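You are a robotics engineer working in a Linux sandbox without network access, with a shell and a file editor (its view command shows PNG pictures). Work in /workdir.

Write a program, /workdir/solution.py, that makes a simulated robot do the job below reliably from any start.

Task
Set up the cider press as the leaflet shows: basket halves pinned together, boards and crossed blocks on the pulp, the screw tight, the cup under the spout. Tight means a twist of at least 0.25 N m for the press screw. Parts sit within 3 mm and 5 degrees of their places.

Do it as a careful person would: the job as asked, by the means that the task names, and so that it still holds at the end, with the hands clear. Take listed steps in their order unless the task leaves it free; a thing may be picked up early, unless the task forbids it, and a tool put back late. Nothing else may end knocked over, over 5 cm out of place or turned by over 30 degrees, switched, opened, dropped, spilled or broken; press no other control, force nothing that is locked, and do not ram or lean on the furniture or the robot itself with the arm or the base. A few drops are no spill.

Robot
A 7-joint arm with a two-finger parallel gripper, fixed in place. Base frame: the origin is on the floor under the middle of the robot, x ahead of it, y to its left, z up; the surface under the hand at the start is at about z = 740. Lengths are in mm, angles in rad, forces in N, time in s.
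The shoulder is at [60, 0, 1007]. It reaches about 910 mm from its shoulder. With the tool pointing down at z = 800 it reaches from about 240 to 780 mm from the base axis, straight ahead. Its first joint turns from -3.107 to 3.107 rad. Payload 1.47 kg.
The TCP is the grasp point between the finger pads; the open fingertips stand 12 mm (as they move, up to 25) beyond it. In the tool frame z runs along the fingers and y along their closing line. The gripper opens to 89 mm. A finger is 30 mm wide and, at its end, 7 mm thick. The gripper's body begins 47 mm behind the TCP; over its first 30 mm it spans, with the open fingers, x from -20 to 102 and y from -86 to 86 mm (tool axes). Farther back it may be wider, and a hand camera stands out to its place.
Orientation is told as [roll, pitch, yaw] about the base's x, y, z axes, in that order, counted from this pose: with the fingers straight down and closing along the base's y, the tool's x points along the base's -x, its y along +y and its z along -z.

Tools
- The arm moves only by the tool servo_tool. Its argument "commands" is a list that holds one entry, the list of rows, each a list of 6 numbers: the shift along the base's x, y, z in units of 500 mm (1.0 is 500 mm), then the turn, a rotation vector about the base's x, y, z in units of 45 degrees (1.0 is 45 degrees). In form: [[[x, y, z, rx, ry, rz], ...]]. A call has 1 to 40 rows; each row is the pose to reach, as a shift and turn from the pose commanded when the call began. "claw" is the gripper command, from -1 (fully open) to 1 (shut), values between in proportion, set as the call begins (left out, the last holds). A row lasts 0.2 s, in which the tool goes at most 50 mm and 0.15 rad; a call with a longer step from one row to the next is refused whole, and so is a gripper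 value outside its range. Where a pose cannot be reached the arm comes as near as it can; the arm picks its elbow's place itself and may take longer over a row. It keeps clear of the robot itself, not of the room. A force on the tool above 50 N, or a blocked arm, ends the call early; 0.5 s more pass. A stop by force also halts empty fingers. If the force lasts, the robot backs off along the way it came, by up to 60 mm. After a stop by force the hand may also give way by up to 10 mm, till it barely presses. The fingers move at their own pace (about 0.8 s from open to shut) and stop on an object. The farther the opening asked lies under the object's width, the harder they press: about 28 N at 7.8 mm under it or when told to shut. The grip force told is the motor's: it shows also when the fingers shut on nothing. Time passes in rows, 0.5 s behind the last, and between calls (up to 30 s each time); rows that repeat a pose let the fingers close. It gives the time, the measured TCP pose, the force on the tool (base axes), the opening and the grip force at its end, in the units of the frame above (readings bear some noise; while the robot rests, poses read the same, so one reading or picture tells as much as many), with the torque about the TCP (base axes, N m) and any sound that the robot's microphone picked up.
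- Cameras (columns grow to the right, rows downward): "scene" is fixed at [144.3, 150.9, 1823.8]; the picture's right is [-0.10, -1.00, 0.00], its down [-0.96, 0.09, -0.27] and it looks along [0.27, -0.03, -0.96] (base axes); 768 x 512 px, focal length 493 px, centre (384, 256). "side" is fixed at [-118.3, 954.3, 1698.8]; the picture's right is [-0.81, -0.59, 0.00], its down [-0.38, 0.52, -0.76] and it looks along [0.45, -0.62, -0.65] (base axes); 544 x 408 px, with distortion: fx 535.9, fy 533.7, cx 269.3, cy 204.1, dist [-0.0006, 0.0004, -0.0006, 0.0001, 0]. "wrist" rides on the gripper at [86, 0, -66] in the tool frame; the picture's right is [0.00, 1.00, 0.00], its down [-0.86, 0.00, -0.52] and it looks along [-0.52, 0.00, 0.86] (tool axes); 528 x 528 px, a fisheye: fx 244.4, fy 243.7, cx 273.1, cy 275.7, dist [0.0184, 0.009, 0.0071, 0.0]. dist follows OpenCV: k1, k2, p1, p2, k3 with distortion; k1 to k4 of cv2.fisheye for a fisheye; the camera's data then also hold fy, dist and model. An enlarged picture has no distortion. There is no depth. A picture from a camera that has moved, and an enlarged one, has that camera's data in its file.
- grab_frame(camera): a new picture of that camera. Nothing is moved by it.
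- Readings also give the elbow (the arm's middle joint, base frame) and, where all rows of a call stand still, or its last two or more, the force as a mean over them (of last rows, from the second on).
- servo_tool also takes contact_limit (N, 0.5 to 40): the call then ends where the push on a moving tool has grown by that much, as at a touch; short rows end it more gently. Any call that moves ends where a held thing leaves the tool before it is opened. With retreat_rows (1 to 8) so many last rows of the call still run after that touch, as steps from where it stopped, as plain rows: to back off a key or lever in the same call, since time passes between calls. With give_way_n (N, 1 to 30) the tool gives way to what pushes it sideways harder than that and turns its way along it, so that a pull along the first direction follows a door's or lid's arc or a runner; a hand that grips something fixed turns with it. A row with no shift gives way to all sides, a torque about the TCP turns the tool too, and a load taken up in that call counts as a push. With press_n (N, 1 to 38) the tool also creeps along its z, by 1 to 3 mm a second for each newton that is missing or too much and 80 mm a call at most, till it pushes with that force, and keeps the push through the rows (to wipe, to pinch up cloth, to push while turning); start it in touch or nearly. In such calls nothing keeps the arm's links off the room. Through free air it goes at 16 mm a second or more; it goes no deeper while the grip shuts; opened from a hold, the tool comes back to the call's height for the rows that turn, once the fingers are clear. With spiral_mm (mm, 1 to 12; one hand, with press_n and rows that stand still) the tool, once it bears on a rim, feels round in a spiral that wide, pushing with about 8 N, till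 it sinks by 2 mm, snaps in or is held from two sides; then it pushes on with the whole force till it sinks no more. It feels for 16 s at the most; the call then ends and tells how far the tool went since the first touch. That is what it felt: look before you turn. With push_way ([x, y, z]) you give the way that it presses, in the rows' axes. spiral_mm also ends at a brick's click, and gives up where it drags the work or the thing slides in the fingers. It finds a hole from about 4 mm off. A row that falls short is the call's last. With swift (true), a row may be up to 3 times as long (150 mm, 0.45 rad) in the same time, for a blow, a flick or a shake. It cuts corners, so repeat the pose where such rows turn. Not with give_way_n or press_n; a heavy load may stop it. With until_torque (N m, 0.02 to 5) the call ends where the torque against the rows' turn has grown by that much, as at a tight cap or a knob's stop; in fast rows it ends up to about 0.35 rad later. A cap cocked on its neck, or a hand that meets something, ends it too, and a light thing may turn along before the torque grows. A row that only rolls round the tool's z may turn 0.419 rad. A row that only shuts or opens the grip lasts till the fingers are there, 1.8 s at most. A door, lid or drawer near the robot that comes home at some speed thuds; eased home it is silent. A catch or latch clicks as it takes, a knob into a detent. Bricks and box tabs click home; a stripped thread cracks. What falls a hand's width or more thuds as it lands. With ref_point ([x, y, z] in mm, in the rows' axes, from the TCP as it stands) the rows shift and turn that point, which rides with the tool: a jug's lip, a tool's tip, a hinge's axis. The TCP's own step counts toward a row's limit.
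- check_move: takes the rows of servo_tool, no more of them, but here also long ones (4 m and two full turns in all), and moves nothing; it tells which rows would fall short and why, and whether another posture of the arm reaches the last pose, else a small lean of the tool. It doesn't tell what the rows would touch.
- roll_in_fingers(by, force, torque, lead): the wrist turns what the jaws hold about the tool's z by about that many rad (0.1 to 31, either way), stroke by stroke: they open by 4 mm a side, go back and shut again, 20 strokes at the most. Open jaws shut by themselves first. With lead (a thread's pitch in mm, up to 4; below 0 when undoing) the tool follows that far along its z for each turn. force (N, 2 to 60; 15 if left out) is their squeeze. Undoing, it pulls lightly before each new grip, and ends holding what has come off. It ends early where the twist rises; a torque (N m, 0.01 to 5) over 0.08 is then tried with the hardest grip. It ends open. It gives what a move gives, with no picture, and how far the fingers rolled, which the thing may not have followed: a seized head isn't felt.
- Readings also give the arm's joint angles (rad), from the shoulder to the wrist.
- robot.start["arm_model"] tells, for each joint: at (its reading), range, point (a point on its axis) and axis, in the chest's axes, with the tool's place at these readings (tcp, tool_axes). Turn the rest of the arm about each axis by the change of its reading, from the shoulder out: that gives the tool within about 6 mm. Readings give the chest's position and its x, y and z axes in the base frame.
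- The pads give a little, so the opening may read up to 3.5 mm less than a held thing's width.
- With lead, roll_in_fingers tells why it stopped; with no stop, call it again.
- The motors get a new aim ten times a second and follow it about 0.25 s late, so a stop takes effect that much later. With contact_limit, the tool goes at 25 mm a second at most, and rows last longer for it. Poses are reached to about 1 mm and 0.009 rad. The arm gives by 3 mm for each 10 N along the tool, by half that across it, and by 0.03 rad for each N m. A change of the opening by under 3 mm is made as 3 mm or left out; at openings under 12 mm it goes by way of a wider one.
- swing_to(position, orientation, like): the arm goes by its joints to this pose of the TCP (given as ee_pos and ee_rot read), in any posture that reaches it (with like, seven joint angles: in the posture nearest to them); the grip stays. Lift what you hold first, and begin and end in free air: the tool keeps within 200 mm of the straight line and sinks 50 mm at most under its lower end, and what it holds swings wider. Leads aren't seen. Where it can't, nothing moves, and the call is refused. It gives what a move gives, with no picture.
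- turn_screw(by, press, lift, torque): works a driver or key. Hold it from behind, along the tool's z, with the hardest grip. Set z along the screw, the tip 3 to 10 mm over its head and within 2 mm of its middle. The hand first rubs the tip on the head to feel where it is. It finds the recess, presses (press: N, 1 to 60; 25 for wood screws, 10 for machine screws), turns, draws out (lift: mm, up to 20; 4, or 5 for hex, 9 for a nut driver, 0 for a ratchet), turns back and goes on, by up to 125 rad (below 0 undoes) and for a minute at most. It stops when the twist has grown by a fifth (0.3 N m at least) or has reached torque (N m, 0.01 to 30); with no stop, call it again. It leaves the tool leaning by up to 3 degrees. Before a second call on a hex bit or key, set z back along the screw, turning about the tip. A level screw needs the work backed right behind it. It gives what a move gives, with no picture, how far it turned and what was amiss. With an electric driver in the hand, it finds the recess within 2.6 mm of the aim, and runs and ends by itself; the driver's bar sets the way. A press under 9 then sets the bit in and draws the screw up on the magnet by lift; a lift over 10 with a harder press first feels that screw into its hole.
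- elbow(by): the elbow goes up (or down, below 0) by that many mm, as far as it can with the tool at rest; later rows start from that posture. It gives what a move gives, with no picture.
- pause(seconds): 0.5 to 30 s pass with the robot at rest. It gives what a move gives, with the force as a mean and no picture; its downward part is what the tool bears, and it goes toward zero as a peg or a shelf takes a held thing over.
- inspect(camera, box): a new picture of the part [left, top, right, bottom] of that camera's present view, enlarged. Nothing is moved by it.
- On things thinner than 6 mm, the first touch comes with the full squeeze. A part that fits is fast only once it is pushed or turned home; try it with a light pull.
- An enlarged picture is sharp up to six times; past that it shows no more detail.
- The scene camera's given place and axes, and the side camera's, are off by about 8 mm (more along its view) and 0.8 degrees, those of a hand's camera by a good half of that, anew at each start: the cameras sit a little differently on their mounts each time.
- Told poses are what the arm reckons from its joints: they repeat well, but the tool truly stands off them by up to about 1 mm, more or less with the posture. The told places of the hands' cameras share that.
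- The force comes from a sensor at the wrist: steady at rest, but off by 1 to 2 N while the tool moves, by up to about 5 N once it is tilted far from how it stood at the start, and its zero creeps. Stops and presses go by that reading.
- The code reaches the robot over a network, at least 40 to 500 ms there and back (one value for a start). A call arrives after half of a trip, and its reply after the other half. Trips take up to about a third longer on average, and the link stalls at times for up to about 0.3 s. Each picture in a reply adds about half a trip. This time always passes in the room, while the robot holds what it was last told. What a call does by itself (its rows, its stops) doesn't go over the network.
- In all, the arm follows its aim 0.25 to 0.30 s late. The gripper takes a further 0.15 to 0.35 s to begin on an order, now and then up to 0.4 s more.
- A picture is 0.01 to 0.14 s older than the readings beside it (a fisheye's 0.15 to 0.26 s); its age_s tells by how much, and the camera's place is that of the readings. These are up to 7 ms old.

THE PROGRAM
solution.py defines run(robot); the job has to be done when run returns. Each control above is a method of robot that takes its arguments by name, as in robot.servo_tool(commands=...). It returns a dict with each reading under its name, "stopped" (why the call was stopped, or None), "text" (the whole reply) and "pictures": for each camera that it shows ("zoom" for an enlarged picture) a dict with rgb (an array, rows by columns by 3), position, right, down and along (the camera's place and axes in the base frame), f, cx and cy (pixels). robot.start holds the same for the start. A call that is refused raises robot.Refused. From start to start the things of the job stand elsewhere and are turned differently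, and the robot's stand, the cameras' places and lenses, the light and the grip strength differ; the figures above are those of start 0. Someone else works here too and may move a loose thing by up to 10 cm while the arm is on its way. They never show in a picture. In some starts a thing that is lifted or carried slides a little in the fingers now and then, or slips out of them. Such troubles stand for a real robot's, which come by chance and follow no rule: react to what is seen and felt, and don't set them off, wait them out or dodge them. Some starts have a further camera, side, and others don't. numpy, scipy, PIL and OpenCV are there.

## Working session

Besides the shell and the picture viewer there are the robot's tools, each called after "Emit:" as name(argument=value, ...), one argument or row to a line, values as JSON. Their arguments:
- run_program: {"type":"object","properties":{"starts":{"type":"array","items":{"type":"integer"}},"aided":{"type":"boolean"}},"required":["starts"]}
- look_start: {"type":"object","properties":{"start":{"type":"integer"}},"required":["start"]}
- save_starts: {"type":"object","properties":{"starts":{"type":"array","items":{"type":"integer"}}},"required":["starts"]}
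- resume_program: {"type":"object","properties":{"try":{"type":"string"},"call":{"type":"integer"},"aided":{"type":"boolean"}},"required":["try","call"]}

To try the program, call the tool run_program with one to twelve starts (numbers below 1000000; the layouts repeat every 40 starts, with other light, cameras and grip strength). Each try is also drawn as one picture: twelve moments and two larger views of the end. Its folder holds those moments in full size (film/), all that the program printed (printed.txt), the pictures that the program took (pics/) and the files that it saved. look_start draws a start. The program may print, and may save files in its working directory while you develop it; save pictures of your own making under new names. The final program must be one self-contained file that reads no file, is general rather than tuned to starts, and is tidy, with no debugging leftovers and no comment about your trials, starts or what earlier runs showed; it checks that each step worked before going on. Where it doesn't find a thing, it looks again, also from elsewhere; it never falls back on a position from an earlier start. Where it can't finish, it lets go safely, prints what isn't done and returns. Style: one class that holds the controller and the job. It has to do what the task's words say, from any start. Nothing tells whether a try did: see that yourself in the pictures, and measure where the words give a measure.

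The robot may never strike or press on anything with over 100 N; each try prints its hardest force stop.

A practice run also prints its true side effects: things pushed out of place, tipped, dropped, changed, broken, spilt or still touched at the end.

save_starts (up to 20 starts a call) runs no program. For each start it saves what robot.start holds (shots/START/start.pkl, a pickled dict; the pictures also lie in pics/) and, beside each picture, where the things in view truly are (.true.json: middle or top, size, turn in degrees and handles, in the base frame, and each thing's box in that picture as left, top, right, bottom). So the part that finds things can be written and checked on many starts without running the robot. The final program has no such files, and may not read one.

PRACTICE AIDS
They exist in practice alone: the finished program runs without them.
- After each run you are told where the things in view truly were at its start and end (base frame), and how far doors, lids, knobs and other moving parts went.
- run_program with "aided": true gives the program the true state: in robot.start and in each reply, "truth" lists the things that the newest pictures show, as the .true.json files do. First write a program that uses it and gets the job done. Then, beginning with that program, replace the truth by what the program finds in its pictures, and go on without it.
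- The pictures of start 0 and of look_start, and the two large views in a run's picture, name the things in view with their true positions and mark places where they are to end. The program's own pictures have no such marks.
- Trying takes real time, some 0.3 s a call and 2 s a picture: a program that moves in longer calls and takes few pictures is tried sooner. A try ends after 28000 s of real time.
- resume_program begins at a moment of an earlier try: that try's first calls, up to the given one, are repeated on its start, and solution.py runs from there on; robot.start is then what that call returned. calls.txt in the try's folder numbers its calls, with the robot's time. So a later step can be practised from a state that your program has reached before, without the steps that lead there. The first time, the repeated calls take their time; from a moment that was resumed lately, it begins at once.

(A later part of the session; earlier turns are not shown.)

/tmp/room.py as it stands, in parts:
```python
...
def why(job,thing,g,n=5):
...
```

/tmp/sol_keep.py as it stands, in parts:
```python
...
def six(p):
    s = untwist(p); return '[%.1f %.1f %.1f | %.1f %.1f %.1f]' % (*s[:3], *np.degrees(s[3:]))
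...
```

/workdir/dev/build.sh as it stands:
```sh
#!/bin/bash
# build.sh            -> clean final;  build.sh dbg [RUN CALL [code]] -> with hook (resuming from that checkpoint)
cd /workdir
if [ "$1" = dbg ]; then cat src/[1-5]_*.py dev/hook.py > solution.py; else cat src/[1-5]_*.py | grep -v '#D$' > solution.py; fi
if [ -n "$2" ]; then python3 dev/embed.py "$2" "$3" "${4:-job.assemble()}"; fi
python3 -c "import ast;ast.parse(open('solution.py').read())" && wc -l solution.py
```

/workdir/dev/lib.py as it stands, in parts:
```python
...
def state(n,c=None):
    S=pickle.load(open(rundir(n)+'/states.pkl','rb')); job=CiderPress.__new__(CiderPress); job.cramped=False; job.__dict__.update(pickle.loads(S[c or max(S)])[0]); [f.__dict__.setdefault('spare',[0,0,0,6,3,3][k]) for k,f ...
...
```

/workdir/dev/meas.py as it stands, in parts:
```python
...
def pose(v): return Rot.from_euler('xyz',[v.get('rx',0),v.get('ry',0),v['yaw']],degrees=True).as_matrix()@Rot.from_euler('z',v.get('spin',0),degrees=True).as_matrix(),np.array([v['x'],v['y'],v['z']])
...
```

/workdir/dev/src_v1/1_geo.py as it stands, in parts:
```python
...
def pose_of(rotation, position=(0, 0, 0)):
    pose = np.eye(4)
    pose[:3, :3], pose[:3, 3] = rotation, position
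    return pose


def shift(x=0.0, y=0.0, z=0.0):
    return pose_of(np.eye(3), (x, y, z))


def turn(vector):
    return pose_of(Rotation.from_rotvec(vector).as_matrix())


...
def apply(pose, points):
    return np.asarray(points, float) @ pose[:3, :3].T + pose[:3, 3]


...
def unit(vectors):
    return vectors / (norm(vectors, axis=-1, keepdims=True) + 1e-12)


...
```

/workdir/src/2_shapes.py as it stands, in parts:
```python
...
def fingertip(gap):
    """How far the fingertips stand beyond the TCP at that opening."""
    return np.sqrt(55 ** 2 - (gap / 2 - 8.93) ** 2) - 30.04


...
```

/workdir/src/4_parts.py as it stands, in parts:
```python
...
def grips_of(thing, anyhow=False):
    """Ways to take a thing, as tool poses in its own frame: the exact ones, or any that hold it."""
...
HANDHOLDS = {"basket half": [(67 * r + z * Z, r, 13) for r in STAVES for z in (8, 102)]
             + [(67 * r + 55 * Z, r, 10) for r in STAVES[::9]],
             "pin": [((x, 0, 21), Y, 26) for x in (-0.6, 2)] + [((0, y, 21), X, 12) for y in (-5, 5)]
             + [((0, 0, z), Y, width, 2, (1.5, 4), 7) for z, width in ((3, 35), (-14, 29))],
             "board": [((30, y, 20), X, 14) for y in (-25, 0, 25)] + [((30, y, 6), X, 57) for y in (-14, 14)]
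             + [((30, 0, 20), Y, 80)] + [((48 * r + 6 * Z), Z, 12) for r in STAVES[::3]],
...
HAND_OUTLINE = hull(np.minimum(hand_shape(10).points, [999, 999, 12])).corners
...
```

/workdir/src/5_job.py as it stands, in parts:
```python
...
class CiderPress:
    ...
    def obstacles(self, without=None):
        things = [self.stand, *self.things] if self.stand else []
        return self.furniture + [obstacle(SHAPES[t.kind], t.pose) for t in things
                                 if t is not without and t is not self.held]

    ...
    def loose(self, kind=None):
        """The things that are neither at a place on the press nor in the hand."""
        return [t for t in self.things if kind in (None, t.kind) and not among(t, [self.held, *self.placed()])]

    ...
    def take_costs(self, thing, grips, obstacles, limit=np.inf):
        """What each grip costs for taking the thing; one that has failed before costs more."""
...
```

```bash
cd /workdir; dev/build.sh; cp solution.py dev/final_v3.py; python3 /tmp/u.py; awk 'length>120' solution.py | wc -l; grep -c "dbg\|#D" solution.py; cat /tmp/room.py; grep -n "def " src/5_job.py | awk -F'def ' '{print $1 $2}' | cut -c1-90
```

```text
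2142 solution.py
once: ['__init__']
attrs never read: set()
best_put {'path'}
[]
0
0
from lib import *
def why(job,thing,g,n=5):
    ob=job.obstacles(); names=['bench','col','mast']+['f%d'%k for k in range(len(job.furniture)-3)]+['stand']+[t.kind for t in job.things]
    tools=np.array([[t,t@shift(z=-35),t@shift(z=-70),shift(*job.way_out(thing)[-1])@t] for t in (thing.pose@gr.tool for gr in g)])
    j,s=job.inverse(tools.reshape(-1,4,4)); j=j.reshape(-1,4,7); s=s.reshape(-1,4).max(axis=1); out=[]
    for k in np.flatnonzero(np.isfinite(s)):
        r=job.room(j[k],g[k].opening,ob); out.append((r.min(),k,r.min(axis=0),r.min(axis=1)))
    out.sort(key=lambda o:-o[0]); print(len(g),'reachable',len(out))
    for r,k,rr,rp in out[:n]: print(round(r,1),g[k].opening,round(g[k].cost,1),six(g[k].tool@TOOL_DOWN),[(n,round(float(x),1)) for n,x in zip(names,rr) if x<3],rp)
5:    __init__(self, robot):
42:    forward(self, joints):
54:    inverse(self, tools):
79:    bearing(self, point):
82:    within_reach(self, tool, fold=2.85):
92:    obstacles(self, without=None):
97:    room(self, joints, gap, obstacles, load=()):
121:    note(self, reply):
140:    follow(self, poses, **options):
152:    line(self, goal, step=20.0, **options):
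155:    set_opening(self, opening):
160:    stops_above(self, tool, height, inward):
171:    load(self):
175:    routes(self, goal, first, last):
202:    route(self, goal):
211:    travel(self, goal):
222:    right_elbow(self):
238:    swing(self, tool):
247:    frame_around(self, points):
253:    picture(self, corners=None):
269:    look_at(self, points):
274:    look(self, *things):
277:    close_ups(self, view, thing):
286:    with_room(self, wanted, least):
297:    vantage(self, point, yaw, slant, distance):
302:    solids(self, near, without=()):
307:    best_fit(self, form, starts, views, favour=0.0, **options):
312:    find_stand(self, views):
321:    calibrate(self, views):
350:    find_furniture(self, view):
372:    vacant(self, kind, pose):
378:    candidates(self, kind, view, middle):
391:    refit(self, kind, pose, views, reach=6.0, without=(), rise=0.02, shapes=SHAPES):
404:    missing(self):
407:    in_sight(self, thing, view):
415:    check_loose(self, view, middle, radius):
431:    forget(self, things):
439:    spots(self, kind=None):
442:    placed(self):
445:    loose(self, kind=None):
449:    spot_missing(self, view, point):
462:    accept(self, kind, found, least, eye=None):
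473:    look_again(self):
485:    follow_hunches(self):
497:    search(self, point, yaw):
505:    lookouts(self):
512:    remember(self, name, view):
517:    identify(self, kind, views, point):
532:    examine(self, points):
548:    perches(self, ground, eye):
555:    on_bench(self, ground):
559:    changes(self, earlier):
570:    find_missing(self, near):
591:    survey(self):
623:    mark_work_area(self):
632:    fit_stand(self, view):
638:    check_stand(self, view):
646:    follow_stand(self, wide):
659:    note_pushed(self, change):
663:    review(self):
682:    track_askew(self, thing, view):
691:    track(self, thing, view, reach=6.0, rise=0.02):
701:    between_pads(self):
705:    track_gripped(self, thing):
713:    track_held(self):
731:    grip_costs(self, grips, paths, gaps, obstacles, limit):
750:    way_out(self, thing):
757:    ways_in(self, kind, spot=None):
766:    take_costs(self, thing, grips, obstacles, limit=np.inf):
776:    best_put(self, thing, grips, costs, targets, ways, spot=None):
807:    plans(self, thing, spots, obstacles=None):
819:    place_for(self, thing, spot):
826:    sits_at(self, thing, spot):
832:    is_off(self, spot):
839:    nudge(self, spot):
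845:    built_up(self, kind):
851:    sites(self, radius, solids):
866:    stopover(self, thing, as_it_lies=False):
904:    choose(self, kind, spots):
940:    walled_in(self, thing):
945:    plan_ahead(self):
958:    rim_grip(self, toward):
968:    draw_stand_in(self):
989:    take(self, plan):
995:        before_grip(back):
1025:    carry(self, poses, step, limit):
1030:    lower(self, plan, attempt):
1039:    tip_in(self, plan, attempt):
1044:        tipped(outward, height, lean):
1055:    insert_pin(self, plan, attempt):
1078:        prong(side, height, lean):
1089:    put(self, plan):
1123:    release(self, opening):
1127:    carry_out(self, plan):
1142:    tip_height(self, screw):
1147:    track_turned(self, screw, view):
1157:    tighten(self, screw):
1180:    let_go(self):
1193:    back_off(self):
1211:    begun(self):
1215:    next_step(self):
1242:    recover(self, again):
1250:    undone(self):
1255:    run(self):
1273:    give_up(self, trouble):
1282:run(robot):
```

```bash
cd /workdir; grep -n "HANDHOLDS" -A32 src/4_parts.py | sed -n 1,120p; tail -30 runs/044_start249/dbg.txt | cut -c1-200
```

```text
35:        options = [grips_around(thing.pose, *hold) for hold in HANDHOLDS[kind]]
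36-    elif kind == "basket half":
37-        options = [pinches(apply(turn(a * Z), [66.8, 0, z]), a + pi / 2, 13, floor, [lean],
38-                           cost + 0.6 * abs(a), (11, 16))
39-                   for a in np.arange(-4, 5) * STAVE_PITCH for lean, z, floor, cost in WALL_GRIPS]
40-    elif kind == "pin":
41-        options = [pinches([0, 0, 21], heading, width, 15.5, leans, cost + steep)
42-                   for heading, width, cost in ((pi / 2, 12, 0), (0, 26, 0.5))
43-                   for leans, steep in (((0, 10, 20), 0), ((30, 40), 2.5))]
44-    elif kind == "board":
45-        options = [pinches([30, y, 20], pi / 2, 14, 13.7, cost=abs(y) / 30) for y in (0, -15, 15)]
46-        options.append(pinches([30, 0, 21], 0, 80, 14.5, cost=2.0, plays=[9]))
47-    elif kind == "block":
48-        options = [pinches([0, y, 11], pi / 2, 22, 2.5, cost=abs(y) / 20) for y in (0, -12, 12, -24, 24, -36, 36)]
49-        options.append(pinches([0, 0, 12], 0, 84, 4, cost=4.5, plays=[5]))
50-    elif kind == "disc":
51-        options = [pinches([0, 0, 14], a, 32, 7.5, (0, 15, 30), plays=[10]) for a in headings]
52-    elif kind == "cup":
53-        options = [pinches([0, 0, 40], a, 56, leans=(0, 15, 30), plays=[10]) for a in headings]
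54-        options += [pinches(apply(turn(a * Z), [24, 0, z]), a + pi / 2, 8, floor, [lean], 1.0, [play])
55-                    for a in np.arange(12) * pi / 6 for lean, z, floor, play in CUP_GRIPS]
56-    elif upright(thing.pose):
57-        options = [[grip for grip in pinches([0, 0, 115], a, 54, plays=[14]) if grip.tool[2, 0] < 0.01]
58-                   for a in headings]
59-    else:
60-        level = np.arctan2(*thing.pose[2, 1::-1])
61-        knob = pinches([0, 0, 114.5], level, 54, leans=range(0, 91, 10), plays=(14, 9))
62-        options = [[grip for grip in knob if grip.tool[2, 0] < 0.01],
63-                   pinches([0, 0, 72], level, 11, leans=range(70, 121, 10), plays=[14])]
64-        across = unit(np.cross(thing.pose[2, :3], Z))
65-        options += [grips_around(thing.pose, z * Z, across, 11, 3.0, ON_SHAFT) for z in (45, 70)]
66-    return [grip for option in options for grip in option]
67-
--
156:HANDHOLDS = {"basket half": [(67 * r + z * Z, r, 13) for r in STAVES for z in (8, 102)]
157-             + [(67 * r + 55 * Z, r, 10) for r in STAVES[::9]],
158-             "pin": [((x, 0, 21), Y, 26) for x in (-0.6, 2)] + [((0, y, 21), X, 12) for y in (-5, 5)]
159-             + [((0, 0, z), Y, width, 2, (1.5, 4), 7) for z, width in ((3, 35), (-14, 29))],
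160-             "board": [((30, y, 20), X, 14) for y in (-25, 0, 25)] + [((30, y, 6), X, 57) for y in (-14, 14)]
161-             + [((30, 0, 20), Y, 80)] + [((48 * r + 6 * Z), Z, 12) for r in STAVES[::3]],
162-             "block": [((0, 0, 10), Y, 84)]
163-             + [((0, y, 10), *side) for y in (-32, 0, 32) for side in ((X, 22), (Z, 20))],
164-             "disc": [hold for r in RADIALS[:6] for hold in ((3 * Z, r, 83), (13 * Z, r, 32))]
165-             + [(33 * r + 3 * Z, Z, 6) for r in RADIALS],
166-             "cup": [(z * Z, r, 55) for r in RADIALS[:6] for z in (12, 26, 40)],
167-             "screw": [(z * Z, r, 11, 0, ON_SHAFT) for r in RADIALS[:6] for z in (20, 50, 72)]}
168-TIPPING = {"basket half": 20, "board": 75, "block": 20, "disc": 75, "cup": 40}
169-LOOKALIKES = {"basket half": [turn(k * STAVE_PITCH * Z) @ flip for k in (-1, 0, 1)
170-                              for flip in (np.eye(4), shift(z=109.6) @ turn(pi * X))],
171-              "block": [shift(-10, 0, 10) @ turn(pi / 2 * Y)], "cup": [shift(z=53.5) @ turn(pi * X)],
172-              "screw": spins(18)[1:3]}
173-HAND_OUTLINE = hull(np.minimum(hand_shape(10).points, [999, 999, 12])).corners
174-HAND_BODY = np.array([[*corner, 1] for corner in HAND_OUTLINE if corner[2] < -30])
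175-UPRIGHT_REACH = 645
176-# The mast on the robot's pedestal, from the first joint, and how far that joint may turn toward it.
177-MAST = np.array([-160, 165, 0])
178-LEFTMOST = 1.8
179-# How far the forearm's axis keeps from things: as a rule, and where that leaves no grip.
180-WIDE_BERTH, NARROW_BERTH = 75, 55
181-TOLERANCE = 1.8
182-TIGHT_TIP = 148.5
183-PIN_LEAN = radians(14)
184-HALF_LEAN = radians(7.5)
185-LYING_SCREW = shift(z=6.1) @ turn(radians(78.7) * Y)
186-
187-
188-def leaflet_steps():
265 SETBACK no grip was found for the pin 
277    swing [-0.45  0.03  0.59  0.   -0.17  0.01  0.1 ] 28.28 None
282    identify pin 4 [484. 398.   6.] 0.85 546 [484.4 397.6 763.1 | 6.6 -89.4 8.2] E(-0.6 -0.8 1.1) z23.1
282 missing []
284    press 0.7 338 [-0.9 -0.8 0.0 | -0.0 -0.0 0.3]
285    press 0.82 335 [0.0 -0.2 0.0 | -0.0 0.0 0.0]
285    review pin 0.8 142 [0.1 0.0 -0.0 | 0.0 -0.0 0.1] E(-0.3 -0.5 0.0) z182.0
285 CHECKPOINT
285 SETBACK no grip was found for the pin 
288    novel [2.46] [631. 278.]
291    novel [7.63 5.72 4.42 3.25 2.18] [-196.   45.] [ 26. -25.] [316. 865.] [389. 558.]
294    swing [ 0.56  0.09 -0.79  0.02  0.3  -0.09 -0.17] 55.21 None
300    novel [38.    5.43  4.7   4.23  2.88  2.14] [489. 406.] [691. 408.] [886. 756.] [536. 261.]
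303    novel [22.81  9.75  8.67  7.53  6.27  5.73] [497. 392.] [307. 875.] [-340.   35.] [105.  -3.]
314    identify pin 4 [489. 406.   6.] 0.78 525 [484.4 397.9 762.7 | 6.8 -86.9 6.8] E(-0.6 -0.4 0.8) z22.7
314 missing []
316    press 0.72 333 [-0.2 -0.8 0.0 | -0.0 -0.0 0.2]
317    press 0.83 334 [0.2 -0.1 0.0 | 0.0 0.0 0.0]
317    review pin 0.8 142 [0.0 -0.0 -0.0 | 0.0 -0.0 -0.0] E(-0.3 -0.5 0.0) z182.0
317 CHECKPOINT
317 SETBACK no grip was found for the pin 
329    swing [-0.46  0.04  0.6   0.   -0.16  0.01  0.1 ] 29.92 None
334    identify pin 4 [484. 398.   6.] 0.82 534 [484.4 397.5 763.2 | 4.5 -88.3 9.7] E(-0.6 -0.8 1.3) z23.2
334 missing []
336    press 0.75 335 [-0.1 -0.8 0.0 | -0.0 -0.0 0.1]
337    press 0.84 332 [0.2 -0.2 0.0 | -0.0 -0.0 0.0]
337    review pin 0.85 144 [0.1 0.1 -0.0 | 0.0 -0.0 -0.0] E(-0.2 -0.5 0.0) z182.0
337 CHECKPOINT
337 SETBACK no grip was found for the pin 
339 END time 822.5 real 940 cpu 215
```

```bash
cd /workdir; sed -n 1,35p src/4_parts.py; sed -n 745,945p src/5_job.py
```

```text
# ---------------------------------------------------------------- the parts, their grips and their places

def pinches(point, heading, width, floor=None, leans=(0, 15, 30, 45), cost=0.0, plays=(10, 6)):
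    """Grips about a point, closing across the heading and leaning about their closing line.

    The fingertips go down to the floor height, or 12 mm past the point where none is given.
    """
    grips = []
    for flip, lean, play in product((0, pi), radians(sorted({*leans, *(-a for a in leans)})), plays):
        depth = 12 if floor is None else (point[2] - floor - 15 * abs(np.sin(lean))) / np.cos(lean)
        tool = shift(*point) @ turn((heading + flip) * Z) @ turn(lean * Y) @ TOOL_DOWN
        grips.append(Record(tool=tool @ shift(z=depth - fingertip(width)), width=width, opening=width + play,
                            cost=cost + abs(lean) + abs(10 - play) / 5))
    return grips


def grips_around(pose, point, closing, width, cost=0.0, depths=(-2, 3, 9, 15), play=11):
    """Grips from above and from the sides on one handhold of a thing that lies anyhow."""
    closing = pose[:3, :3] @ closing
    if abs(closing[2]) > 0.9:
        return []
    down = unit(closing[2] * closing - Z)
    frame = inv(pose) @ pose_of(np.c_[np.cross(closing, down), closing, down], apply(pose, point))
    return [Record(tool=frame @ turn(flip * Z) @ turn(lean * Y) @ shift(aside, 0, depth - fingertip(width)),
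                   width=width, opening=min(width + play, 88.5),
                   cost=cost + abs(lean) / 2 + (15 - depth + abs(aside)) / 8)
            for flip, lean, aside, depth in product((0, pi), radians(range(-63, 64, 9)), (-9, 0, 9), depths)]


def grips_of(thing, anyhow=False):
    """Ways to take a thing, as tool poses in its own frame: the exact ones, or any that hold it."""
    kind, headings = thing.kind, np.arange(6) * pi / 6
    if anyhow or toppled(thing):
        options = [grips_around(thing.pose, *hold) for hold in HANDHOLDS[kind]]
                costs[k] = strain[k] + np.sum(2 * ramp(room, 3.5, 0) + 0.3 * ramp(room, 25, 5))
                if np.isfinite(costs).sum() >= limit:
                    break
        return costs

    def way_out(self, thing):
        """The offsets by which a thing is lifted."""
        local = apply(inv(self.stand.pose), thing.pose[:3, 3])
        if thing.kind == "cup" and upright(thing.pose) and norm(local - [135, 0, 16]) < 25:
            return min(self.ways_in("cup"), key=lambda ways: ways[0] @ self.ahead)[::-1]
        return np.array([Z * (60 if upright(thing.pose) and thing.kind in ("pin", "screw") else 35)])

    def ways_in(self, kind, spot=None):
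        """The ways by which a thing can come to the spot, each as offsets from it."""
        ways = np.array([WAY_IN[kind]] + CUP_FROM_THE_SIDE * (kind == "cup"))
        ways = ways @ (self.stand.pose @ spot.pose if kind == "board" else self.stand.pose)[:3, :3].T
        for half in self.spots("basket half"):
            if kind == "board" and half.thing and half.pose[0, 0] * spot.pose[0, 0] > 0:
                ways[:, :-1, :2] += (half.thing.pose - self.stand.pose)[:2, 3]  # past the rim, where that stands
        return ways

    def take_costs(self, thing, grips, obstacles, limit=np.inf):
        """What each grip costs for taking the thing; one that has failed before costs more."""
        tools = [thing.pose @ grip.tool for grip in grips]
        paths = [[tool, tool @ shift(z=-35), tool @ shift(z=-70), shift(*self.way_out(thing)[-1]) @ tool]
                 for tool in tools]
        costs = [grip.cost + flat_view(tool)
                 + sum(kind == thing.kind and norm(failed - grip.tool) < 3 for kind, failed in self.failed_grips)
                 for grip, tool in zip(grips, tools)]
        return self.grip_costs(costs, paths, [g.opening for g in grips], obstacles, limit)

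    def best_put(self, thing, grips, costs, targets, ways, spot=None):
        """Of the grips at these costs and the target poses, the best pair for setting the thing down."""
        outward = (targets[0][:3, 3] - self.base) * [1, 1, 0]
        if spot and thing.kind in ("board", "block", "disc") and norm(outward) > 600:  # leaned, it gets farther out
            targets = [leaned(thing.kind, target, lean * np.cross(unit(outward), Z))
                       for lean in (0, 0.03, 0.06) for target in targets]
        targets = np.array(targets)
        tools = targets @ np.array([grip.tool for grip in grips])[:, None]
        costs = costs[:, None] + 3 * np.arccos(np.clip(targets[:, 2, 2], -1, 1)) * (thing.kind != "screw")
        costs[(tools[..., 2, :3] @ HAND_OUTLINE.T).min(axis=2) + tools[..., 2, 3] < BENCH_Z] = np.inf
        costs += flat_view(tools) * toppled(thing)
        if thing.kind == "basket half":  # let go while tipped, it has to swing upright between the fingers
            costs += 15 * np.abs(tools[..., 2, 1]) * ((targets[:, 2, 2] > 0.8) & (targets[:, 2, 2] < 0.999))
        if spot and thing.kind == "pin":  # from over the basket the camera does not see the eyes
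            costs += 4 * (norm((tools @ CAMERA_MOUNT - self.stand.pose)[..., :2, 3], axis=-1) < 60)
        pairs = np.transpose(np.unravel_index(np.argsort(costs, axis=None), costs.shape))
        pairs = pairs[:np.isfinite(costs).sum()]
        if not len(pairs):
            return Record(cost=np.inf)
        hands = [[grips[k].opening, *np.rint(50 * tools[k, n].ravel())] for k, n in pairs]
        pairs = pairs[np.sort(np.unique(hands, axis=0, return_index=True)[1])[:2400]]
        paths = [[shift(*way) @ tools[k, n] for way in [0 * Z, 45 * Z, *ways[:2]]] for k, n in pairs]
        if spot and thing.kind == "pin":
            for path, (k, n) in zip(paths, pairs):
                path += [targets[n] @ shift(z=z) @ turn(-prong_side(grips[k]) * PIN_LEAN * X) @ grips[k].tool
                         for z in (25, 40)]
        totals = self.grip_costs(costs[tuple(pairs.T)], paths, [grips[k].opening - 3 for k, _ in pairs],
                                 self.obstacles(thing), 25)
        k, n = pairs[np.argmin(totals)]
        return Record(cost=totals.min(), thing=thing, grip=grips[k], target=targets[n], ways=ways, spot=spot)

    def plans(self, thing, spots, obstacles=None):
        """For each spot on the press, the best way to bring the thing there in one grip."""
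        grips = grips_of(thing)
        costs = self.take_costs(thing, grips, obstacles or self.obstacles())
        plans = []
        for spot in spots:
            targets = [self.stand.pose @ spot.pose @ spin for spin in spins(SYMMETRY[thing.kind])]
            options = (self.best_put(thing, grips, costs, targets, ways, spot)
                       for ways in self.ways_in(thing.kind, spot))
            plans.append(next((plan for plan in options if np.isfinite(plan.cost)), Record(cost=np.inf)))
        return plans

    def place_for(self, thing, spot):
        """The pose at the spot that is the nearest for the thing."""
        target = self.stand.pose @ spot.pose
        if thing.kind in ROUND + ("screw",):
            return target @ turn(untwist(inv(target) @ thing.pose)[5] * Z)
        return min((target @ spin for spin in spins(SYMMETRY[thing.kind])), key=lambda pose: displacement(thing, pose))

    def sits_at(self, thing, spot):
        """Whether the thing is at the spot, or only needs a nudge."""
        pose = self.place_for(thing, spot)
        return (displacement(thing, pose) < (5.5 if thing.kind == "pin" else 12) and apart(thing.pose, pose)[1] < 0.2
                and thing.pose[2, 2] > 0.997)

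    def is_off(self, spot):
        """Whether the thing at the spot lies so far from its very place that it should be set right."""
        thing, pose = spot.thing, self.place_for(spot.thing, spot)
        if thing.kind == "pin":
            return norm((thing.pose - pose)[:3, 3]) > TOLERANCE or apart(thing.pose, pose)[1] > radians(3.2)
        return displacement(thing, pose) > TOLERANCE

    def nudge(self, spot):
        """A plan that lifts the thing at the spot a little and sets it right."""
        thing, grips = spot.thing, grips_of(spot.thing)
        costs = self.take_costs(thing, grips, self.obstacles())
        return self.best_put(thing, grips, costs, [self.place_for(thing, spot)], np.array([4 * Z]), spot)

    def built_up(self, kind):
        """The obstacles that the press will be when a thing of that kind has its turn."""
        last = max(k for k, step in enumerate(self.steps) if step[0] == kind)
        return [obstacle(SHAPES[name], self.stand.pose @ spot.pose)
                for name, spots in self.steps[:last] for spot in spots]

    def sites(self, radius, solids):
        """The best free points in the work area for setting down a thing of that size; last those where it may fit."""
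        grid = np.array([[x, y, BENCH_Z + 10] for x in range(-300, 800, 20) for y in range(-600, 900, 20)])
        grid = grid[depth_outside(grid, [self.work_area]) < -20]
        space = depth_outside(grid, solids) - radius
        merit = np.minimum(space, 60) - 0.2 * np.abs(norm((grid - self.base)[:, :2], axis=1) - 450)
        merit += 0.3 * np.minimum(norm(grid - self.stand.pose[:3, 3], axis=1), 300)
        merit -= 100 * (space < 6)
        merit[space < -0.3 * radius] = -np.inf
        for _ in range(4):
            if np.isfinite(merit.max()):
                centre = grid[np.argmax(merit)]
                merit[norm(grid - centre, axis=1) < 70] = -np.inf
                yield centre

    def stopover(self, thing, as_it_lies=False):
        """A plan that sets the thing down on a free part of the bench, from where one grip gets it to a spot.

        What cannot be stood up from where it is can be brought to a better site as it lies.
        """
        kind, grips = thing.kind, grips_of(thing)
        rests = ways_to_rest(thing) + [resting(kind, thing.pose[2, :3])] * as_it_lies
        costs = self.take_costs(thing, grips, self.obstacles())
        if np.isinf(costs.min()) and not toppled(thing):
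            grips = grips_of(thing, anyhow=True)
            costs = self.take_costs(thing, grips, self.obstacles())
        points = apply(rests[0], SHAPES[kind].edges[:, :3])
        middle = (points.min(axis=0) + points.max(axis=0)) / 2 * [1, 1, 0]
        later = self.obstacles(thing) + self.built_up(kind)
        if self.nearer:
            later.append(obstacle(SHAPES["stand"], self.nearer.pose))
        spots = [spot for spot in self.spots(kind) if not spot.thing][-2:]
        solids = [planes for body in later[1:] for planes in body.solids]
        for centre in self.sites(norm((points - middle)[:, :2], axis=1).max(), solids):
            if np.isinf(costs.min()) or as_it_lies and norm((centre - apply(thing.pose, MIDDLES[kind]))[:2]) < 70:
                break
            options = []
            for spin in spins(8 if SYMMETRY[kind] < 3 or kind == "screw" or toppled(thing) else 1):
                site = shift(*centre[:2], BENCH_Z) @ spin @ shift(*-middle)
                there = Record(kind=kind, pose=site @ rests[0])
                if depth_outside(apply(site, points), solids).min() < 6:
                    continue
                plan = self.best_put(thing, grips, costs, [site @ rest for rest in rests], [40 * Z, 12 * Z])
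                if np.isfinite(plan.cost):
                    onward = self.plans(there, spots, later + [obstacle(SHAPES[kind], there.pose)])
                    plan.onward = min(option.cost for option in onward)
                    plan.cost += plan.onward
                    options.append(plan)
            best = min(options, key=lambda plan: plan.cost, default=Record(cost=np.inf))
            if np.isfinite(best.cost):
                return best
        return Record(cost=np.inf)

    def choose(self, kind, spots):
        """The next move toward filling the spots: of the best assignment, the harder half first.

        What has fallen on the press is cleared away first, and what has toppled, other than a pin, is stood up.
        """
        loose = self.loose(kind)
        if len(loose) < len(spots):
            raise Setback(f"a {kind} was not found")
        loose = [t for t in loose if norm((t.pose - self.stand.pose)[:2, 3]) < 105] or loose
        for thing in loose:
            if toppled(thing) and kind != "pin" and np.isfinite((plan := self.stopover(thing)).cost):
                return plan
        table = [self.plans(thing, spots) for thing in loose]
        options = [[table[row][column] for column, row in enumerate(rows)]
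                   for rows in permutations(range(len(loose)), len(spots))] or [[plan] for row in table for plan in row]
        best = min(options, key=lambda plans: sum(min(plan.cost, 20) for plan in plans))
        direct = [plan for plan in best if np.isfinite(plan.cost)]
        if direct:
            plan = max(direct, key=lambda plan: plan.cost)
            if kind == "basket half" and plan.grip.cost > 2.5:
                detour = self.stopover(plan.thing)
                if np.isfinite(detour.cost) and detour.onward < plan.cost - 1.5:
                    return detour
            return plan
        neighbours = [t for t in self.loose() if not among(t, loose) and t.kind != "rack" and
                      any(clearance(t, thing) < 45 for thing in loose)]
        for thing in loose + sorted(neighbours, key=lambda t: min(clearance(t, thing) for thing in loose)):
            if not (thing.kind == "pin" and upright(thing.pose)) and np.isfinite((plan := self.stopover(thing)).cost):
                return plan
        for thing in filter(toppled, loose):
            if np.isfinite((plan := self.stopover(thing, as_it_lies=True)).cost):
                return plan
        self.forget(loose)
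        self.cramped = True
        raise Setback(f"no grip was found for the {kind}")

    def walled_in(self, thing):
        """Whether the press, once built up, will leave no good grip on the thing."""
        obstacles = self.furniture + [obstacle(SHAPES[t.kind], t.pose) for t in (self.stand, thing)]
        return self.take_costs(thing, grips_of(thing), obstacles + self.built_up(thing.kind), 10).min() > 6

    def plan_ahead(self):
```

```bash
cd /workdir; sed -n 130,156p src/4_parts.py; sed -n 68,128p src/4_parts.py; sed -n 90,120p src/5_job.py; cat dev/lib.py | head -40
```

```text
    if thing.kind == "screw":
        points = points * Z
    return norm(apply(pose, points) - apply(thing.pose, points), axis=1).max()


PARTS = {"rack": 1, "basket half": 2, "board": 2, "disc": 1, "cup": 1, "block": 4, "screw": 1, "pin": 2}
ROUND = ("disc", "cup")
MIDDLES = {kind: points_of(SHAPES[kind]).mean(axis=0) for kind in PARTS}
INSIDES = {kind: inside_of(SHAPES[kind]) for kind in PARTS}
# For each kind: into how many turns it looks the same, and the offsets from its place by which it comes in.
SYMMETRY = {"basket half": 1, "pin": 2, "board": 1, "block": 2, "disc": 12, "screw": 12, "cup": 12, "rack": 2}
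WAY_IN = {"basket half": [(0, 0, 128), (0, 0, 22)], "pin": [(0, 0, 52)],
          "board": [(-2, 0, 47), (-2, 0, 39), (-2, 0, 22), (0.4, 0, 14)], "block": [(0, 0, 45), (0, 0, 12)],
          "disc": [(0, 0, 40), (0, 0, 12)], "screw": [(0, 0, 103), (0, 0, 87)],
          "cup": [(24, 0, 70), (24, 0, 4), (0, 0, 4)]}
CUP_FROM_THE_SIDE = [[(0, y, 70), (0, y, 4), (0, 0, 4)] for y in (-55, 55)]
SEARCH = np.array([(0, 0, 0), (0, 0, 0), (1.8, 0, 0), (-1.5, 0, 0), (0.4, 1.4, 0), (0.4, -1.4, 0),
                   (3.4, 0, 0), (-3, 0, 0), (1, 3, 0), (1, -3, 0)])
# Lean, height, fingertip height and cost of grips whose pads span two staves of the basket, and touch no third.
# In the last two a half hangs askew.
WALL_GRIPS = [(0, 100, 84, 0), (15, 101, 84, 0), (30, 104.5, 84, 0), (40, 108.6, 88, 2), (50, 111.5, 90, 4)]
CUP_GRIPS = [(0, 44, 32, 11), (18, 44, 32, 11), (29, 50, 34, 8)]
# Where a toppled thing can be pinched (as grips_around takes it), and the tilt from which it falls upright.
ON_SHAFT = (4.5, 8)
RADIALS = [turn(k * pi / 6 * Z)[:3, 0] for k in range(12)]
STAVES = [turn((k - 4.5) * STAVE_PITCH * Z)[:3, 0] for k in range(10)]
HANDHOLDS = {"basket half": [(67 * r + z * Z, r, 13) for r in STAVES for z in (8, 102)]

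def upright(pose):
    return pose[2, 2] > 0.95


def toppled(thing):
    return thing.pose[2, 2] < -0.5 if thing.kind == "screw" else not upright(thing.pose)


def flat_view(tools):
    """The cost of a low camera, from which a thing's place is seen less exactly."""
    return 1.5 * ramp(tools[..., 2, :3] @ CAMERA_MOUNT[:3, 3], 62, 10)


def prong_side(grip):
    """Toward which end of a pin the camera sits in that grip."""
    return np.copysign(1, (grip.tool @ CAMERA_MOUNT)[1, 3])


def place(x, y, z, yaw=0.0):
    return Record(pose=shift(x, y, z) @ turn(yaw * Z), thing=None, tries=0)


def spins(count):
    return [turn(2 * pi * k / count * Z) for k in range(count)]


def among(thing, things):
    return any(thing is other for other in things)


def extent(thing):
    return apply(thing.pose, points_of(SHAPES[thing.kind]))


def inside_of(form):
    """Some points spread through the body of a shape, without a pin's prongs."""
    points = form.corners.min(axis=0) + SCATTER[:, :3] * np.ptp(form.corners, axis=0)
    return points[(depth_outside(points, form.solids) < -1) & (points[:, 2] > 0)][:300]


def clearance(thing, other):
    return depth_outside(extent(thing), obstacle(SHAPES[other.kind], other.pose).solids).min()


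def likeness(kind, found):
    """How surely a fit shows a thing of that kind. What is not of wood, or goes on past an end, is no block."""
    if kind == "block" and apply(found.pose, MIDDLES[kind])[2] < BENCH_Z + 15:
        return found.quality - 0.35 * max(ramp(found.alone, 0.6, 0.35), ramp(found.colour, 0.25, 0.05))
    if kind == "basket half" and found.count > 1000:  # so many edges hardly match by chance
        return found.quality + 0.15
    return found.edges if kind == "pin" else found.quality


def idle_turn(thing, pose):
    """How a screw has turned about its own axis from that pose, which makes no difference to a grip."""
    return turn(untwist(inv(pose) @ thing.pose)[5] * (thing.kind == "screw") * Z)


def displacement(thing, pose):
    """How far the thing's points lie from where they would be at that pose, at the most."""
        return tools[np.argmax((misses < 0.5) & (joints[:, 3] > 0.78) & (joints[:, 3] < fold))]

    def obstacles(self, without=None):
        things = [self.stand, *self.things] if self.stand else []
        return self.furniture + [obstacle(SHAPES[t.kind], t.pose) for t in things
                                 if t is not without and t is not self.held]

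    def room(self, joints, gap, obstacles, load=()):
        """How far hand, arm and load stay from each obstacle (columns) in each posture (rows), up to 40 mm."""
        tools, axles, _ = self.forward(joints)
        hand = hand_shape(round(gap))
        carried = np.vstack([hand.points, np.reshape(load, (-1, 3)), [[0, 0, -190], [0, 0, -250]]])
        forearm = axles[:, 3:4] + np.linspace(0, 1, 6)[:, None] * (axles[:, 4:5] - axles[:, 3:4])
        points = np.hstack([carried @ tools[:, :3, :3].transpose(0, 2, 1) + tools[:, None, :3, 3], forearm])
        berth = NARROW_BERTH if self.cramped else WIDE_BERTH
        margins = np.r_[hand.margins, np.zeros(len(load)), 55, 60, np.full(6, berth)]
        room = np.full((len(joints), len(obstacles)), 40.0)
        points = points.astype(np.float32)
        squares = (points ** 2).sum(axis=2)
        for column, body in enumerate(obstacles):
            distances = squares - points @ np.float32(2 * body.middle) + np.float32(body.middle @ body.middle)
            distances[:, -6:] += 1e9 * (body is self.mast)  # the arm keeps its links off the mast by itself
            rows, near = np.nonzero(distances < np.float32(body.radius + margins + 40) ** 2)
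            for first in range(0, len(rows), 20000):
                r, n = rows[first:first + 20000], near[first:first + 20000]
                np.minimum.at(room[:, column], r,
                              depth_outside(points[r, n], body.solids) - margins[n] + body.spare * self.cramped)
        return room

    # ------------------------------------------------------------ moving

import sys,pickle,time,glob; sys.path.insert(0,'/workdir/dev')
for _f in sorted(glob.glob('/workdir/src/[1-5]_*.py'))+['/workdir/dev/hook.py']: exec(compile(open(_f).read(),_f,'exec'))
from truth import truth
from montage import montage
def dbg(*a):
    if VERBOSE: print(*[round(float(x), 2) if isinstance(x, (float, np.floating)) else x for x in a])
VERBOSE=True
def checkpoint(job): pass
def cand(*a): pass
NAMES=_NAMES
def true_pose(o):
    k=NAMES.get(o['name']); c=o['centre']; y=radians(o['yaw'])
    off={'stand':(-90,30,84.5),'basket half':(90,38.5,55),'board':(90,31,13),'block':(0,0,10),'disc':(0,0,9),'pin':(0,0,2),'cup':(0,0,26),'rack':(0,0,20),'screw':(0,0,61.5)}[k]
    return k,shift(*c)@turn((y+radians(off[0]))*Z)@shift(-off[1],0,-off[2])
def add_hand(v,gap):
    tool=v.told@inv(CAMERA_MOUNT); h=hand_shape(round(gap)); v.hand=moved(tool,h).solids; v.hand_corners=[apply(tool,c) for c in h.boxes]
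    return v
def rundir(n):
    a,_,b=str(n).partition('_'); return glob.glob(f'/workdir/runs/{int(a):03d}_'+(f'start{b}' if b else '*'))[0]
def load(n): return pickle.load(open(rundir(n)+'/views.pkl','rb'))
def mkview(d,corr=None):
    v=add_hand(view_of({**d['picture'],'rgb':cv2.imdecode(d['rgb'],1)},d['correction'] if corr is None else corr),d['gap']); v.call=d['call']; v.things=d['things']; return v
def draw(v,items,scale=1,rgb=None):
    im=np.clip(v.image**2-10,0,255).astype(np.uint8)[:,:,::-1]; im=cv2.resize(im,None,fx=scale,fy=scale,interpolation=cv2.INTER_CUBIC).copy()
    for form,pose,col,*oth in items:
        e=visible_edges(v,form,pose,oth[0] if oth else [])
        for p in (project(v,apply(pose,e[:,:3]))+.5)*scale-.5: cv2.circle(im,(int(p[0]*16),int(p[1]*16)),8,col,-1,cv2.LINE_AA,4)
    if hasattr(v,'call'): cv2.putText(im,str(v.call),(3,16),0,0.6,(0,255,255),1)
    return im
def state(n,c=None):
    S=pickle.load(open(rundir(n)+'/states.pkl','rb')); job=CiderPress.__new__(CiderPress); job.cramped=False; job.__dict__.update(pickle.loads(S[c or max(S)])[0]); [f.__dict__.setdefault('spare',[0,0,0,6,3,3][k]) for k,f in enumerate(job.furniture)]; return job
MID=_MID
def posture(*a): pass
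```

```bash
cd /workdir/dev; export OMP_NUM_THREADS=1; cp /tmp/room.py ./room.py; cat > /tmp/p.py <<'E'
from room import *
job=state('44_249')
pin=job.loose('pin')[0]
print('cramped',job.cramped, six(inv(job.stand.pose)@pin.pose), 'stand',six(job.stand.pose))
for t in job.loose(): print(t.kind, np.round(t.pose[:3,3]))
g=grips_of(pin)
why(job,pin,g,8)
t0=time.time(); c=job.take_costs(pin,g,job.obstacles()); print(np.isfinite(c).sum(), c.min(), time.time()-t0)
E
PYTHONPATH=.:$PYTHONPATH python3 /tmp/p.py; sed -n 729,748p ../src/5_job.py; grep -n "def pin_shape" -A16 ../src/2_shapes.py;  grep -n "def stand_shape" -A26 ../src/2_shapes.py
```

```text
cramped True [31.0 110.8 23.2 | 105.0 -37.2 110.1] stand [428.1 497.9 740.0 | 0.0 0.0 -135.1]
board [174. 726. 740.]
cup [282. 592. 740.]
block [ 42. 579. 740.]
block [194. 556. 740.]
block [147. 444. 740.]
rack [513. 143. 740.]
board [660. 234. 740.]
disc [580. 280. 740.]
screw [551.  97. 740.]
block [295. 314. 740.]
pin [484. 398. 763.]
1080 reachable 760
-6.3 36 5.0 [19.7 0.0 -29.1 | 0.0 106.3 0.0] [('stand', -5.6), ('basket half', -5.1), ('pin', -5.7), ('basket half', -6.3)] [-5.65 -5.66 -4.28 -6.26]
-8.0 36 4.7 [17.3 0.0 -28.4 | 0.0 106.3 0.0] [('stand', -8.0), ('basket half', -5.2), ('pin', -6.0), ('basket half', -6.4)] [-7.97 -6.03 -3.78 -6.38]
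-8.0 36 5.0 [19.7 0.0 -29.1 | -144.1 0.0 -107.9] [('stand', -5.6), ('basket half', -5.8), ('pin', -8.0), ('basket half', -6.3)] [-5.65 -2.89  2.27 -8.01]
-8.2 36 4.7 [17.3 0.0 -28.4 | -144.1 0.0 -107.9] [('stand', -8.0), ('basket half', -8.2), ('pin', -7.1), ('basket half', -6.4)] [-7.97 -3.26  1.52 -8.21]
-9.3 36 3.8 [22.2 0.0 -20.5 | 0.0 106.3 0.0] [('stand', -6.9), ('basket half', -3.6), ('pin', -9.3), ('basket half', -9.1), ('pin', 0.3)] [-9.07 -6.9  -5.36 -9.29]
-9.3 36 3.8 [22.2 0.0 -20.5 | -144.1 0.0 -107.9] [('stand', -6.9), ('basket half', -8.4), ('pin', -9.3), ('basket half', -9.1), ('pin', 0.3)] [-9.07 -8.21 -0.94 -9.29]
-9.5 37 1.4 [4.4 0.0 8.7 | 0.0 115.3 0.0] [('bench', -1.8), ('stand', -9.3), ('basket half', -7.6), ('pin', -9.0), ('basket half', -9.5), ('pin', 0.8)] [-9.45 -9.54 -6.37 -9.45]
-9.5 37 1.4 [4.4 0.0 8.7 | -152.1 0.0 -96.3] [('bench', -1.8), ('stand', -9.3), ('basket half', -9.3), ('pin', -9.0), ('basket half', -9.5), ('pin', 0.8)] [-9.45 -9.54 -6.37 -9.45]
0 inf 3.0285913944244385
    # ------------------------------------------------------------ taking and placing

    def grip_costs(self, grips, paths, gaps, obstacles, limit):
        """What each grip costs on its path of tool poses: inf out of reach or without room.

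        Room is checked in the order of the cost so far, and only up to the limit's number of good grips.
        """
        joints, strain = self.inverse(np.reshape(paths, (-1, 4, 4)))
        joints, strain = joints.reshape(len(paths), -1, 7), strain.reshape(len(paths), -1).max(axis=1) + grips
        body = np.array(paths) @ HAND_BODY.T
        beyond, height = self.border @ body, body[..., 2, :] - BENCH_Z
        strain += 4 * ((beyond > 0) & (height < np.minimum(25 + 0.7 * beyond, 80))).any(axis=(1, 2))
        costs = np.full(len(paths), np.inf)
        for k in np.argsort(strain)[:np.isfinite(strain).sum()]:
            room = self.room(joints[k], gaps[k], obstacles).min(axis=0)
            if room.min() > 0.3:
                costs[k] = strain[k] + np.sum(2 * ramp(room, 3.5, 0) + 0.3 * ramp(room, 25, 5))
                if np.isfinite(costs).sum() >= limit:
                    break
        return costs
125:def pin_shape():
126-    """Origin under the middle of the plate, y along the plate."""
127-    prong = joined(solid(rim(2.5, 8), -25, 0), shape(shafts=[0, 0, -23, 0, 0, 0, 2.5]))
128-    return joined(box(-5.8, 5.8, -17.7, 17.7, 0.5, 5.8, step=2), rounded(-5.9, 5.9, -12.8, 12.8, 5.7, 30.2, 2.6),
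129-                  paint(oblong(-3, 3, -9, 9), 30.2, BLACK),
130-                  moved(shift(0, 12), prong), moved(shift(0, -12), prong))
131-
132-
133-def pin_top_shape():
134-    """The edges of a standing pin that a view from far above keeps apart; the grip's outline counts double."""
135-    form = pin_shape()
136-    outline = form.shafts[form.shafts[:, [2, 5]].max(axis=1) > 20]
137-    return shape(form.edges[form.edges[:, 2] > 5.7], form.solids, np.vstack([outline] * 2), form.skin, form.corners)
138-
139-
140-def rack_shape():
141-    return joined(box(-90, 90, -35, 35, 0, 40, WOOD, 7), paint(oblong(-102, 102, -47, 47), 0, NOT_WOOD))
100:def stand_shape():
101-    """Origin on the bench under the nut, x toward the spout."""
102-    base = oblong(-109, 169, -109, 109)
103-    fin = joined(stroke([0.9, 12, 169], [0.9, 34, 169], DARKER), stroke([-0.9, 34, 169], [-0.9, 12, 169], DARKER))
104-    return joined(
105-        *[stroke([*a, 15], [*b, 15], LESS_WARM, 12) for a, b in zip(base, np.roll(base, -1, axis=0))],
106-        solid(oblong(-110, 170, -110, 110), 0, 15), paint(oblong(110, 155, -80, 80), 15, WOOD),
107-        moved(shift(135), joined(arc(32, 17, DARKER), arc(29.7, 17, BRIGHTER), paint(rim(31, 12), 17, PALE))),
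108-        arc(102, 96.5, LESS_RED, 0.2, 2 * pi - 0.2), arc(98.6, 96.5, BRIGHTER, 0.2, 2 * pi - 0.2),
109-        solid(rim(102, 24), 76, 84), paint(rim(88, 24), 84, RED),
110-        around(solid(oblong(99, 101.5, -13, 13), 80, 96), np.arange(1, 24) * pi / 12),
111-        solid(oblong(100, 122, -13, 13), 77, 91), paint(oblong(106, 116, -5, 5), 91, RED),
112-        stroke([104, -12, 91], [122, -12, 91]), stroke([104, 12, 91], [122, 12, 91]),
113-        around(solid(oblong(80, 112, -12, 12), 15, 74), radians([45, 135, 225, 315])),
114-        solid(rim(59, 20), 80, 160), paint(rim(42, 10), 160, WOOD),
115-        arc(10.5, 169, DARKER), arc(7.1, 169, BRIGHTER), around(fin, (0, pi)))
116-
117-
118-def basket_shape():
119-    """Origin under the axis of the whole basket, x toward the middle of this half."""
120-    staves = around(box(62.3, 71.8, -7.5, 7.5, 0, 109.6, WOOD, 4), (np.arange(10) - 4.5) * STAVE_PITCH)
121-    eye = joined(drum(6.6, 85, 97.8), arc(3.6, 97.8, BRIGHTER), paint(rim(5, 3), 98, BLACK))
122-    return joined(staves, *[moved(shift(x, y), eye) for x, y, _ in EYES])
123-
124-
125-def pin_shape():
126-    """Origin under the middle of the plate, y along the plate."""
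```

```bash
cd /workdir/dev; export OMP_NUM_THREADS=1; cat > /tmp/p.py <<'E'
from room import *
job=state('44_249')
pin=job.loose('pin')[0]
def ga(pose, point, closing, width, cost=0.0, depths=(-2, 3, 9, 15), play=11, leans=range(-81,82,9)):
    closing = pose[:3, :3] @ closing
    if abs(closing[2]) > 0.9: return []
    down = unit(closing[2] * closing - Z)
    frame = inv(pose) @ pose_of(np.c_[np.cross(closing, down), closing, down], apply(pose, point))
    return [Record(tool=frame @ turn(flip * Z) @ turn(lean * Y) @ shift(aside, 0, depth - fingertip(width)),
                   width=width, opening=min(width + play, 88.5), lean=lean,
                   cost=cost + abs(lean) / 2 + (15 - depth + abs(aside)) / 8)
            for flip, lean, aside, depth in product((0, pi), radians(leans), (-9, 0, 9), depths)]
for hold in HANDHOLDS['pin']+[((0,0,-20),Y,29,2,(1.5,4),7)]:
    print(hold[0]); why(job,pin,ga(pin.pose,*hold),3)
print(fingertip(29)); print(HAND_OUTLINE.round())
E
PYTHONPATH=.:$PYTHONPATH python3 /tmp/p.py
```

```text
(-0.6, 0, 21)
456 reachable 296
-9.5 37 1.4 [4.4 0.0 8.7 | 0.0 115.3 0.0] [('bench', -1.8), ('stand', -9.3), ('basket half', -7.6), ('pin', -9.0), ('basket half', -9.5), ('pin', 0.8)] [-9.45 -9.54 -6.37 -9.45]
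-9.5 37 1.4 [4.4 0.0 8.7 | -152.1 0.0 -96.3] [('bench', -1.8), ('stand', -9.3), ('basket half', -9.3), ('pin', -9.0), ('basket half', -9.5), ('pin', 0.8)] [-9.45 -9.54 -6.37 -9.45]
-10.9 37 2.1 [9.8 0.0 6.1 | 0.0 115.3 0.0] [('stand', -8.4), ('basket half', -6.7), ('pin', -10.9), ('basket half', -9.8), ('pin', 0.8)] [ -9.84  -7.77  -5.08 -10.88]
(2, 0, 21)
456 reachable 296
-10.2 37 1.4 [7.0 0.0 8.7 | 0.0 115.3 0.0] [('bench', 0.8), ('stand', -9.6), ('basket half', -7.5), ('pin', -10.2), ('basket half', -9.6), ('pin', 0.8)] [ -9.62  -9.58  -6.39 -10.19]
-10.2 37 1.4 [7.0 0.0 8.7 | -152.1 0.0 -96.3] [('bench', 0.8), ('stand', -9.6), ('basket half', -10.2), ('pin', -10.2), ('basket half', -9.6), ('pin', 0.8)] [ -9.62 -10.24  -6.39 -10.19]
-10.9 37 2.1 [12.4 0.0 6.1 | 0.0 115.3 0.0] [('stand', -9.4), ('basket half', -8.1), ('pin', -10.9), ('basket half', -9.9), ('pin', 0.8)] [ -9.88  -7.81  -4.74 -10.94]
(0, -5, 21)
0 reachable 0
(0, 5, 21)
0 reachable 0
(0, 0, 3)
228 reachable 138
-12.3 42 5.0 [19.3 0.0 -12.0 | 0.0 106.3 0.0] [('stand', -7.9), ('basket half', -6.4), ('pin', -12.3), ('basket half', -9.9)] [ -9.91  -8.59  -7.53 -12.32]
-12.3 42 5.0 [19.3 0.0 -12.0 | -144.1 0.0 -107.9] [('stand', -7.9), ('basket half', -10.0), ('pin', -12.3), ('basket half', -9.9)] [-10.02 -10.36  -7.53 -12.32]
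-12.4 42 5.0 [24.4 -0.0 5.2 | 0.0 106.3 0.0] [('stand', -11.6), ('basket half', -7.3), ('pin', -10.4), ('basket half', -12.4)] [-12.4  -12.04  -9.52 -12.4 ]
(0, 0, -14)
228 reachable 138
-6.3 36 5.0 [19.7 0.0 -29.1 | 0.0 106.3 0.0] [('stand', -5.6), ('basket half', -5.1), ('pin', -5.7), ('basket half', -6.3)] [-5.65 -5.66 -4.28 -6.26]
-8.0 36 4.7 [17.3 0.0 -28.4 | 0.0 106.3 0.0] [('stand', -8.0), ('basket half', -5.2), ('pin', -6.0), ('basket half', -6.4)] [-7.97 -6.03 -3.78 -6.38]
-8.0 36 5.0 [19.7 0.0 -29.1 | -144.1 0.0 -107.9] [('stand', -5.6), ('basket half', -5.8), ('pin', -8.0), ('basket half', -6.3)] [-5.65 -2.89  2.27 -8.01]
(0, 0, -20)
228 reachable 138
-6.2 36 5.0 [19.7 -0.0 -35.1 | -144.1 0.0 -107.9] [('stand', -6.2), ('basket half', -2.9), ('pin', -4.4), ('basket half', -2.9)] [-6.25  0.69  5.92 -4.36]
-7.3 36 3.8 [22.2 -0.0 -26.5 | 0.0 106.3 0.0] [('stand', -6.8), ('basket half', -4.8), ('pin', -7.3), ('basket half', -6.9)] [-6.81 -7.33 -4.61 -6.85]
-7.6 36 5.0 [19.7 -0.0 -35.1 | 0.0 106.3 0.0] [('stand', -6.2), ('basket half', -4.1), ('pin', -7.6), ('basket half', -2.9)] [-6.25 -7.59 -5.02 -6.33]
24.677228548236982
[[ -15.   16.   12.]
 [  15.   16.   12.]
 [ -13.   57. -100.]
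 [ -13.   57.  -45.]
 [  13.   57. -100.]
 [  13.   57.  -45.]
 [ -15.  -16.   12.]
 [  15.  -16.   12.]
 [ -13.  -57. -100.]
 [ -13.  -57.  -45.]
 [  13.  -57. -100.]
 [  13.  -57.  -45.]
 [ -39.  -50. -150.]
 [ -39.  -50.  -80.]
 [ -39.   50. -150.]
 [ -39.   50.  -80.]
 [  39.  -50. -150.]
 [  39.  -50.  -80.]
 [  39.   50. -150.]
 [  39.   50.  -80.]
 [ -58.  -22. -140.]
 [ -58.  -22.  -95.]
 [ -58.   22. -140.]
 [ -58.   22.  -95.]
 [ 104.  -16.  -92.]
 [ 104.  -16.  -60.]
 [ 104.   16.  -92.]
 [ 104.   16.  -60.]
 [  80.   -6. -135.]
 [  80.    6. -135.]]
```

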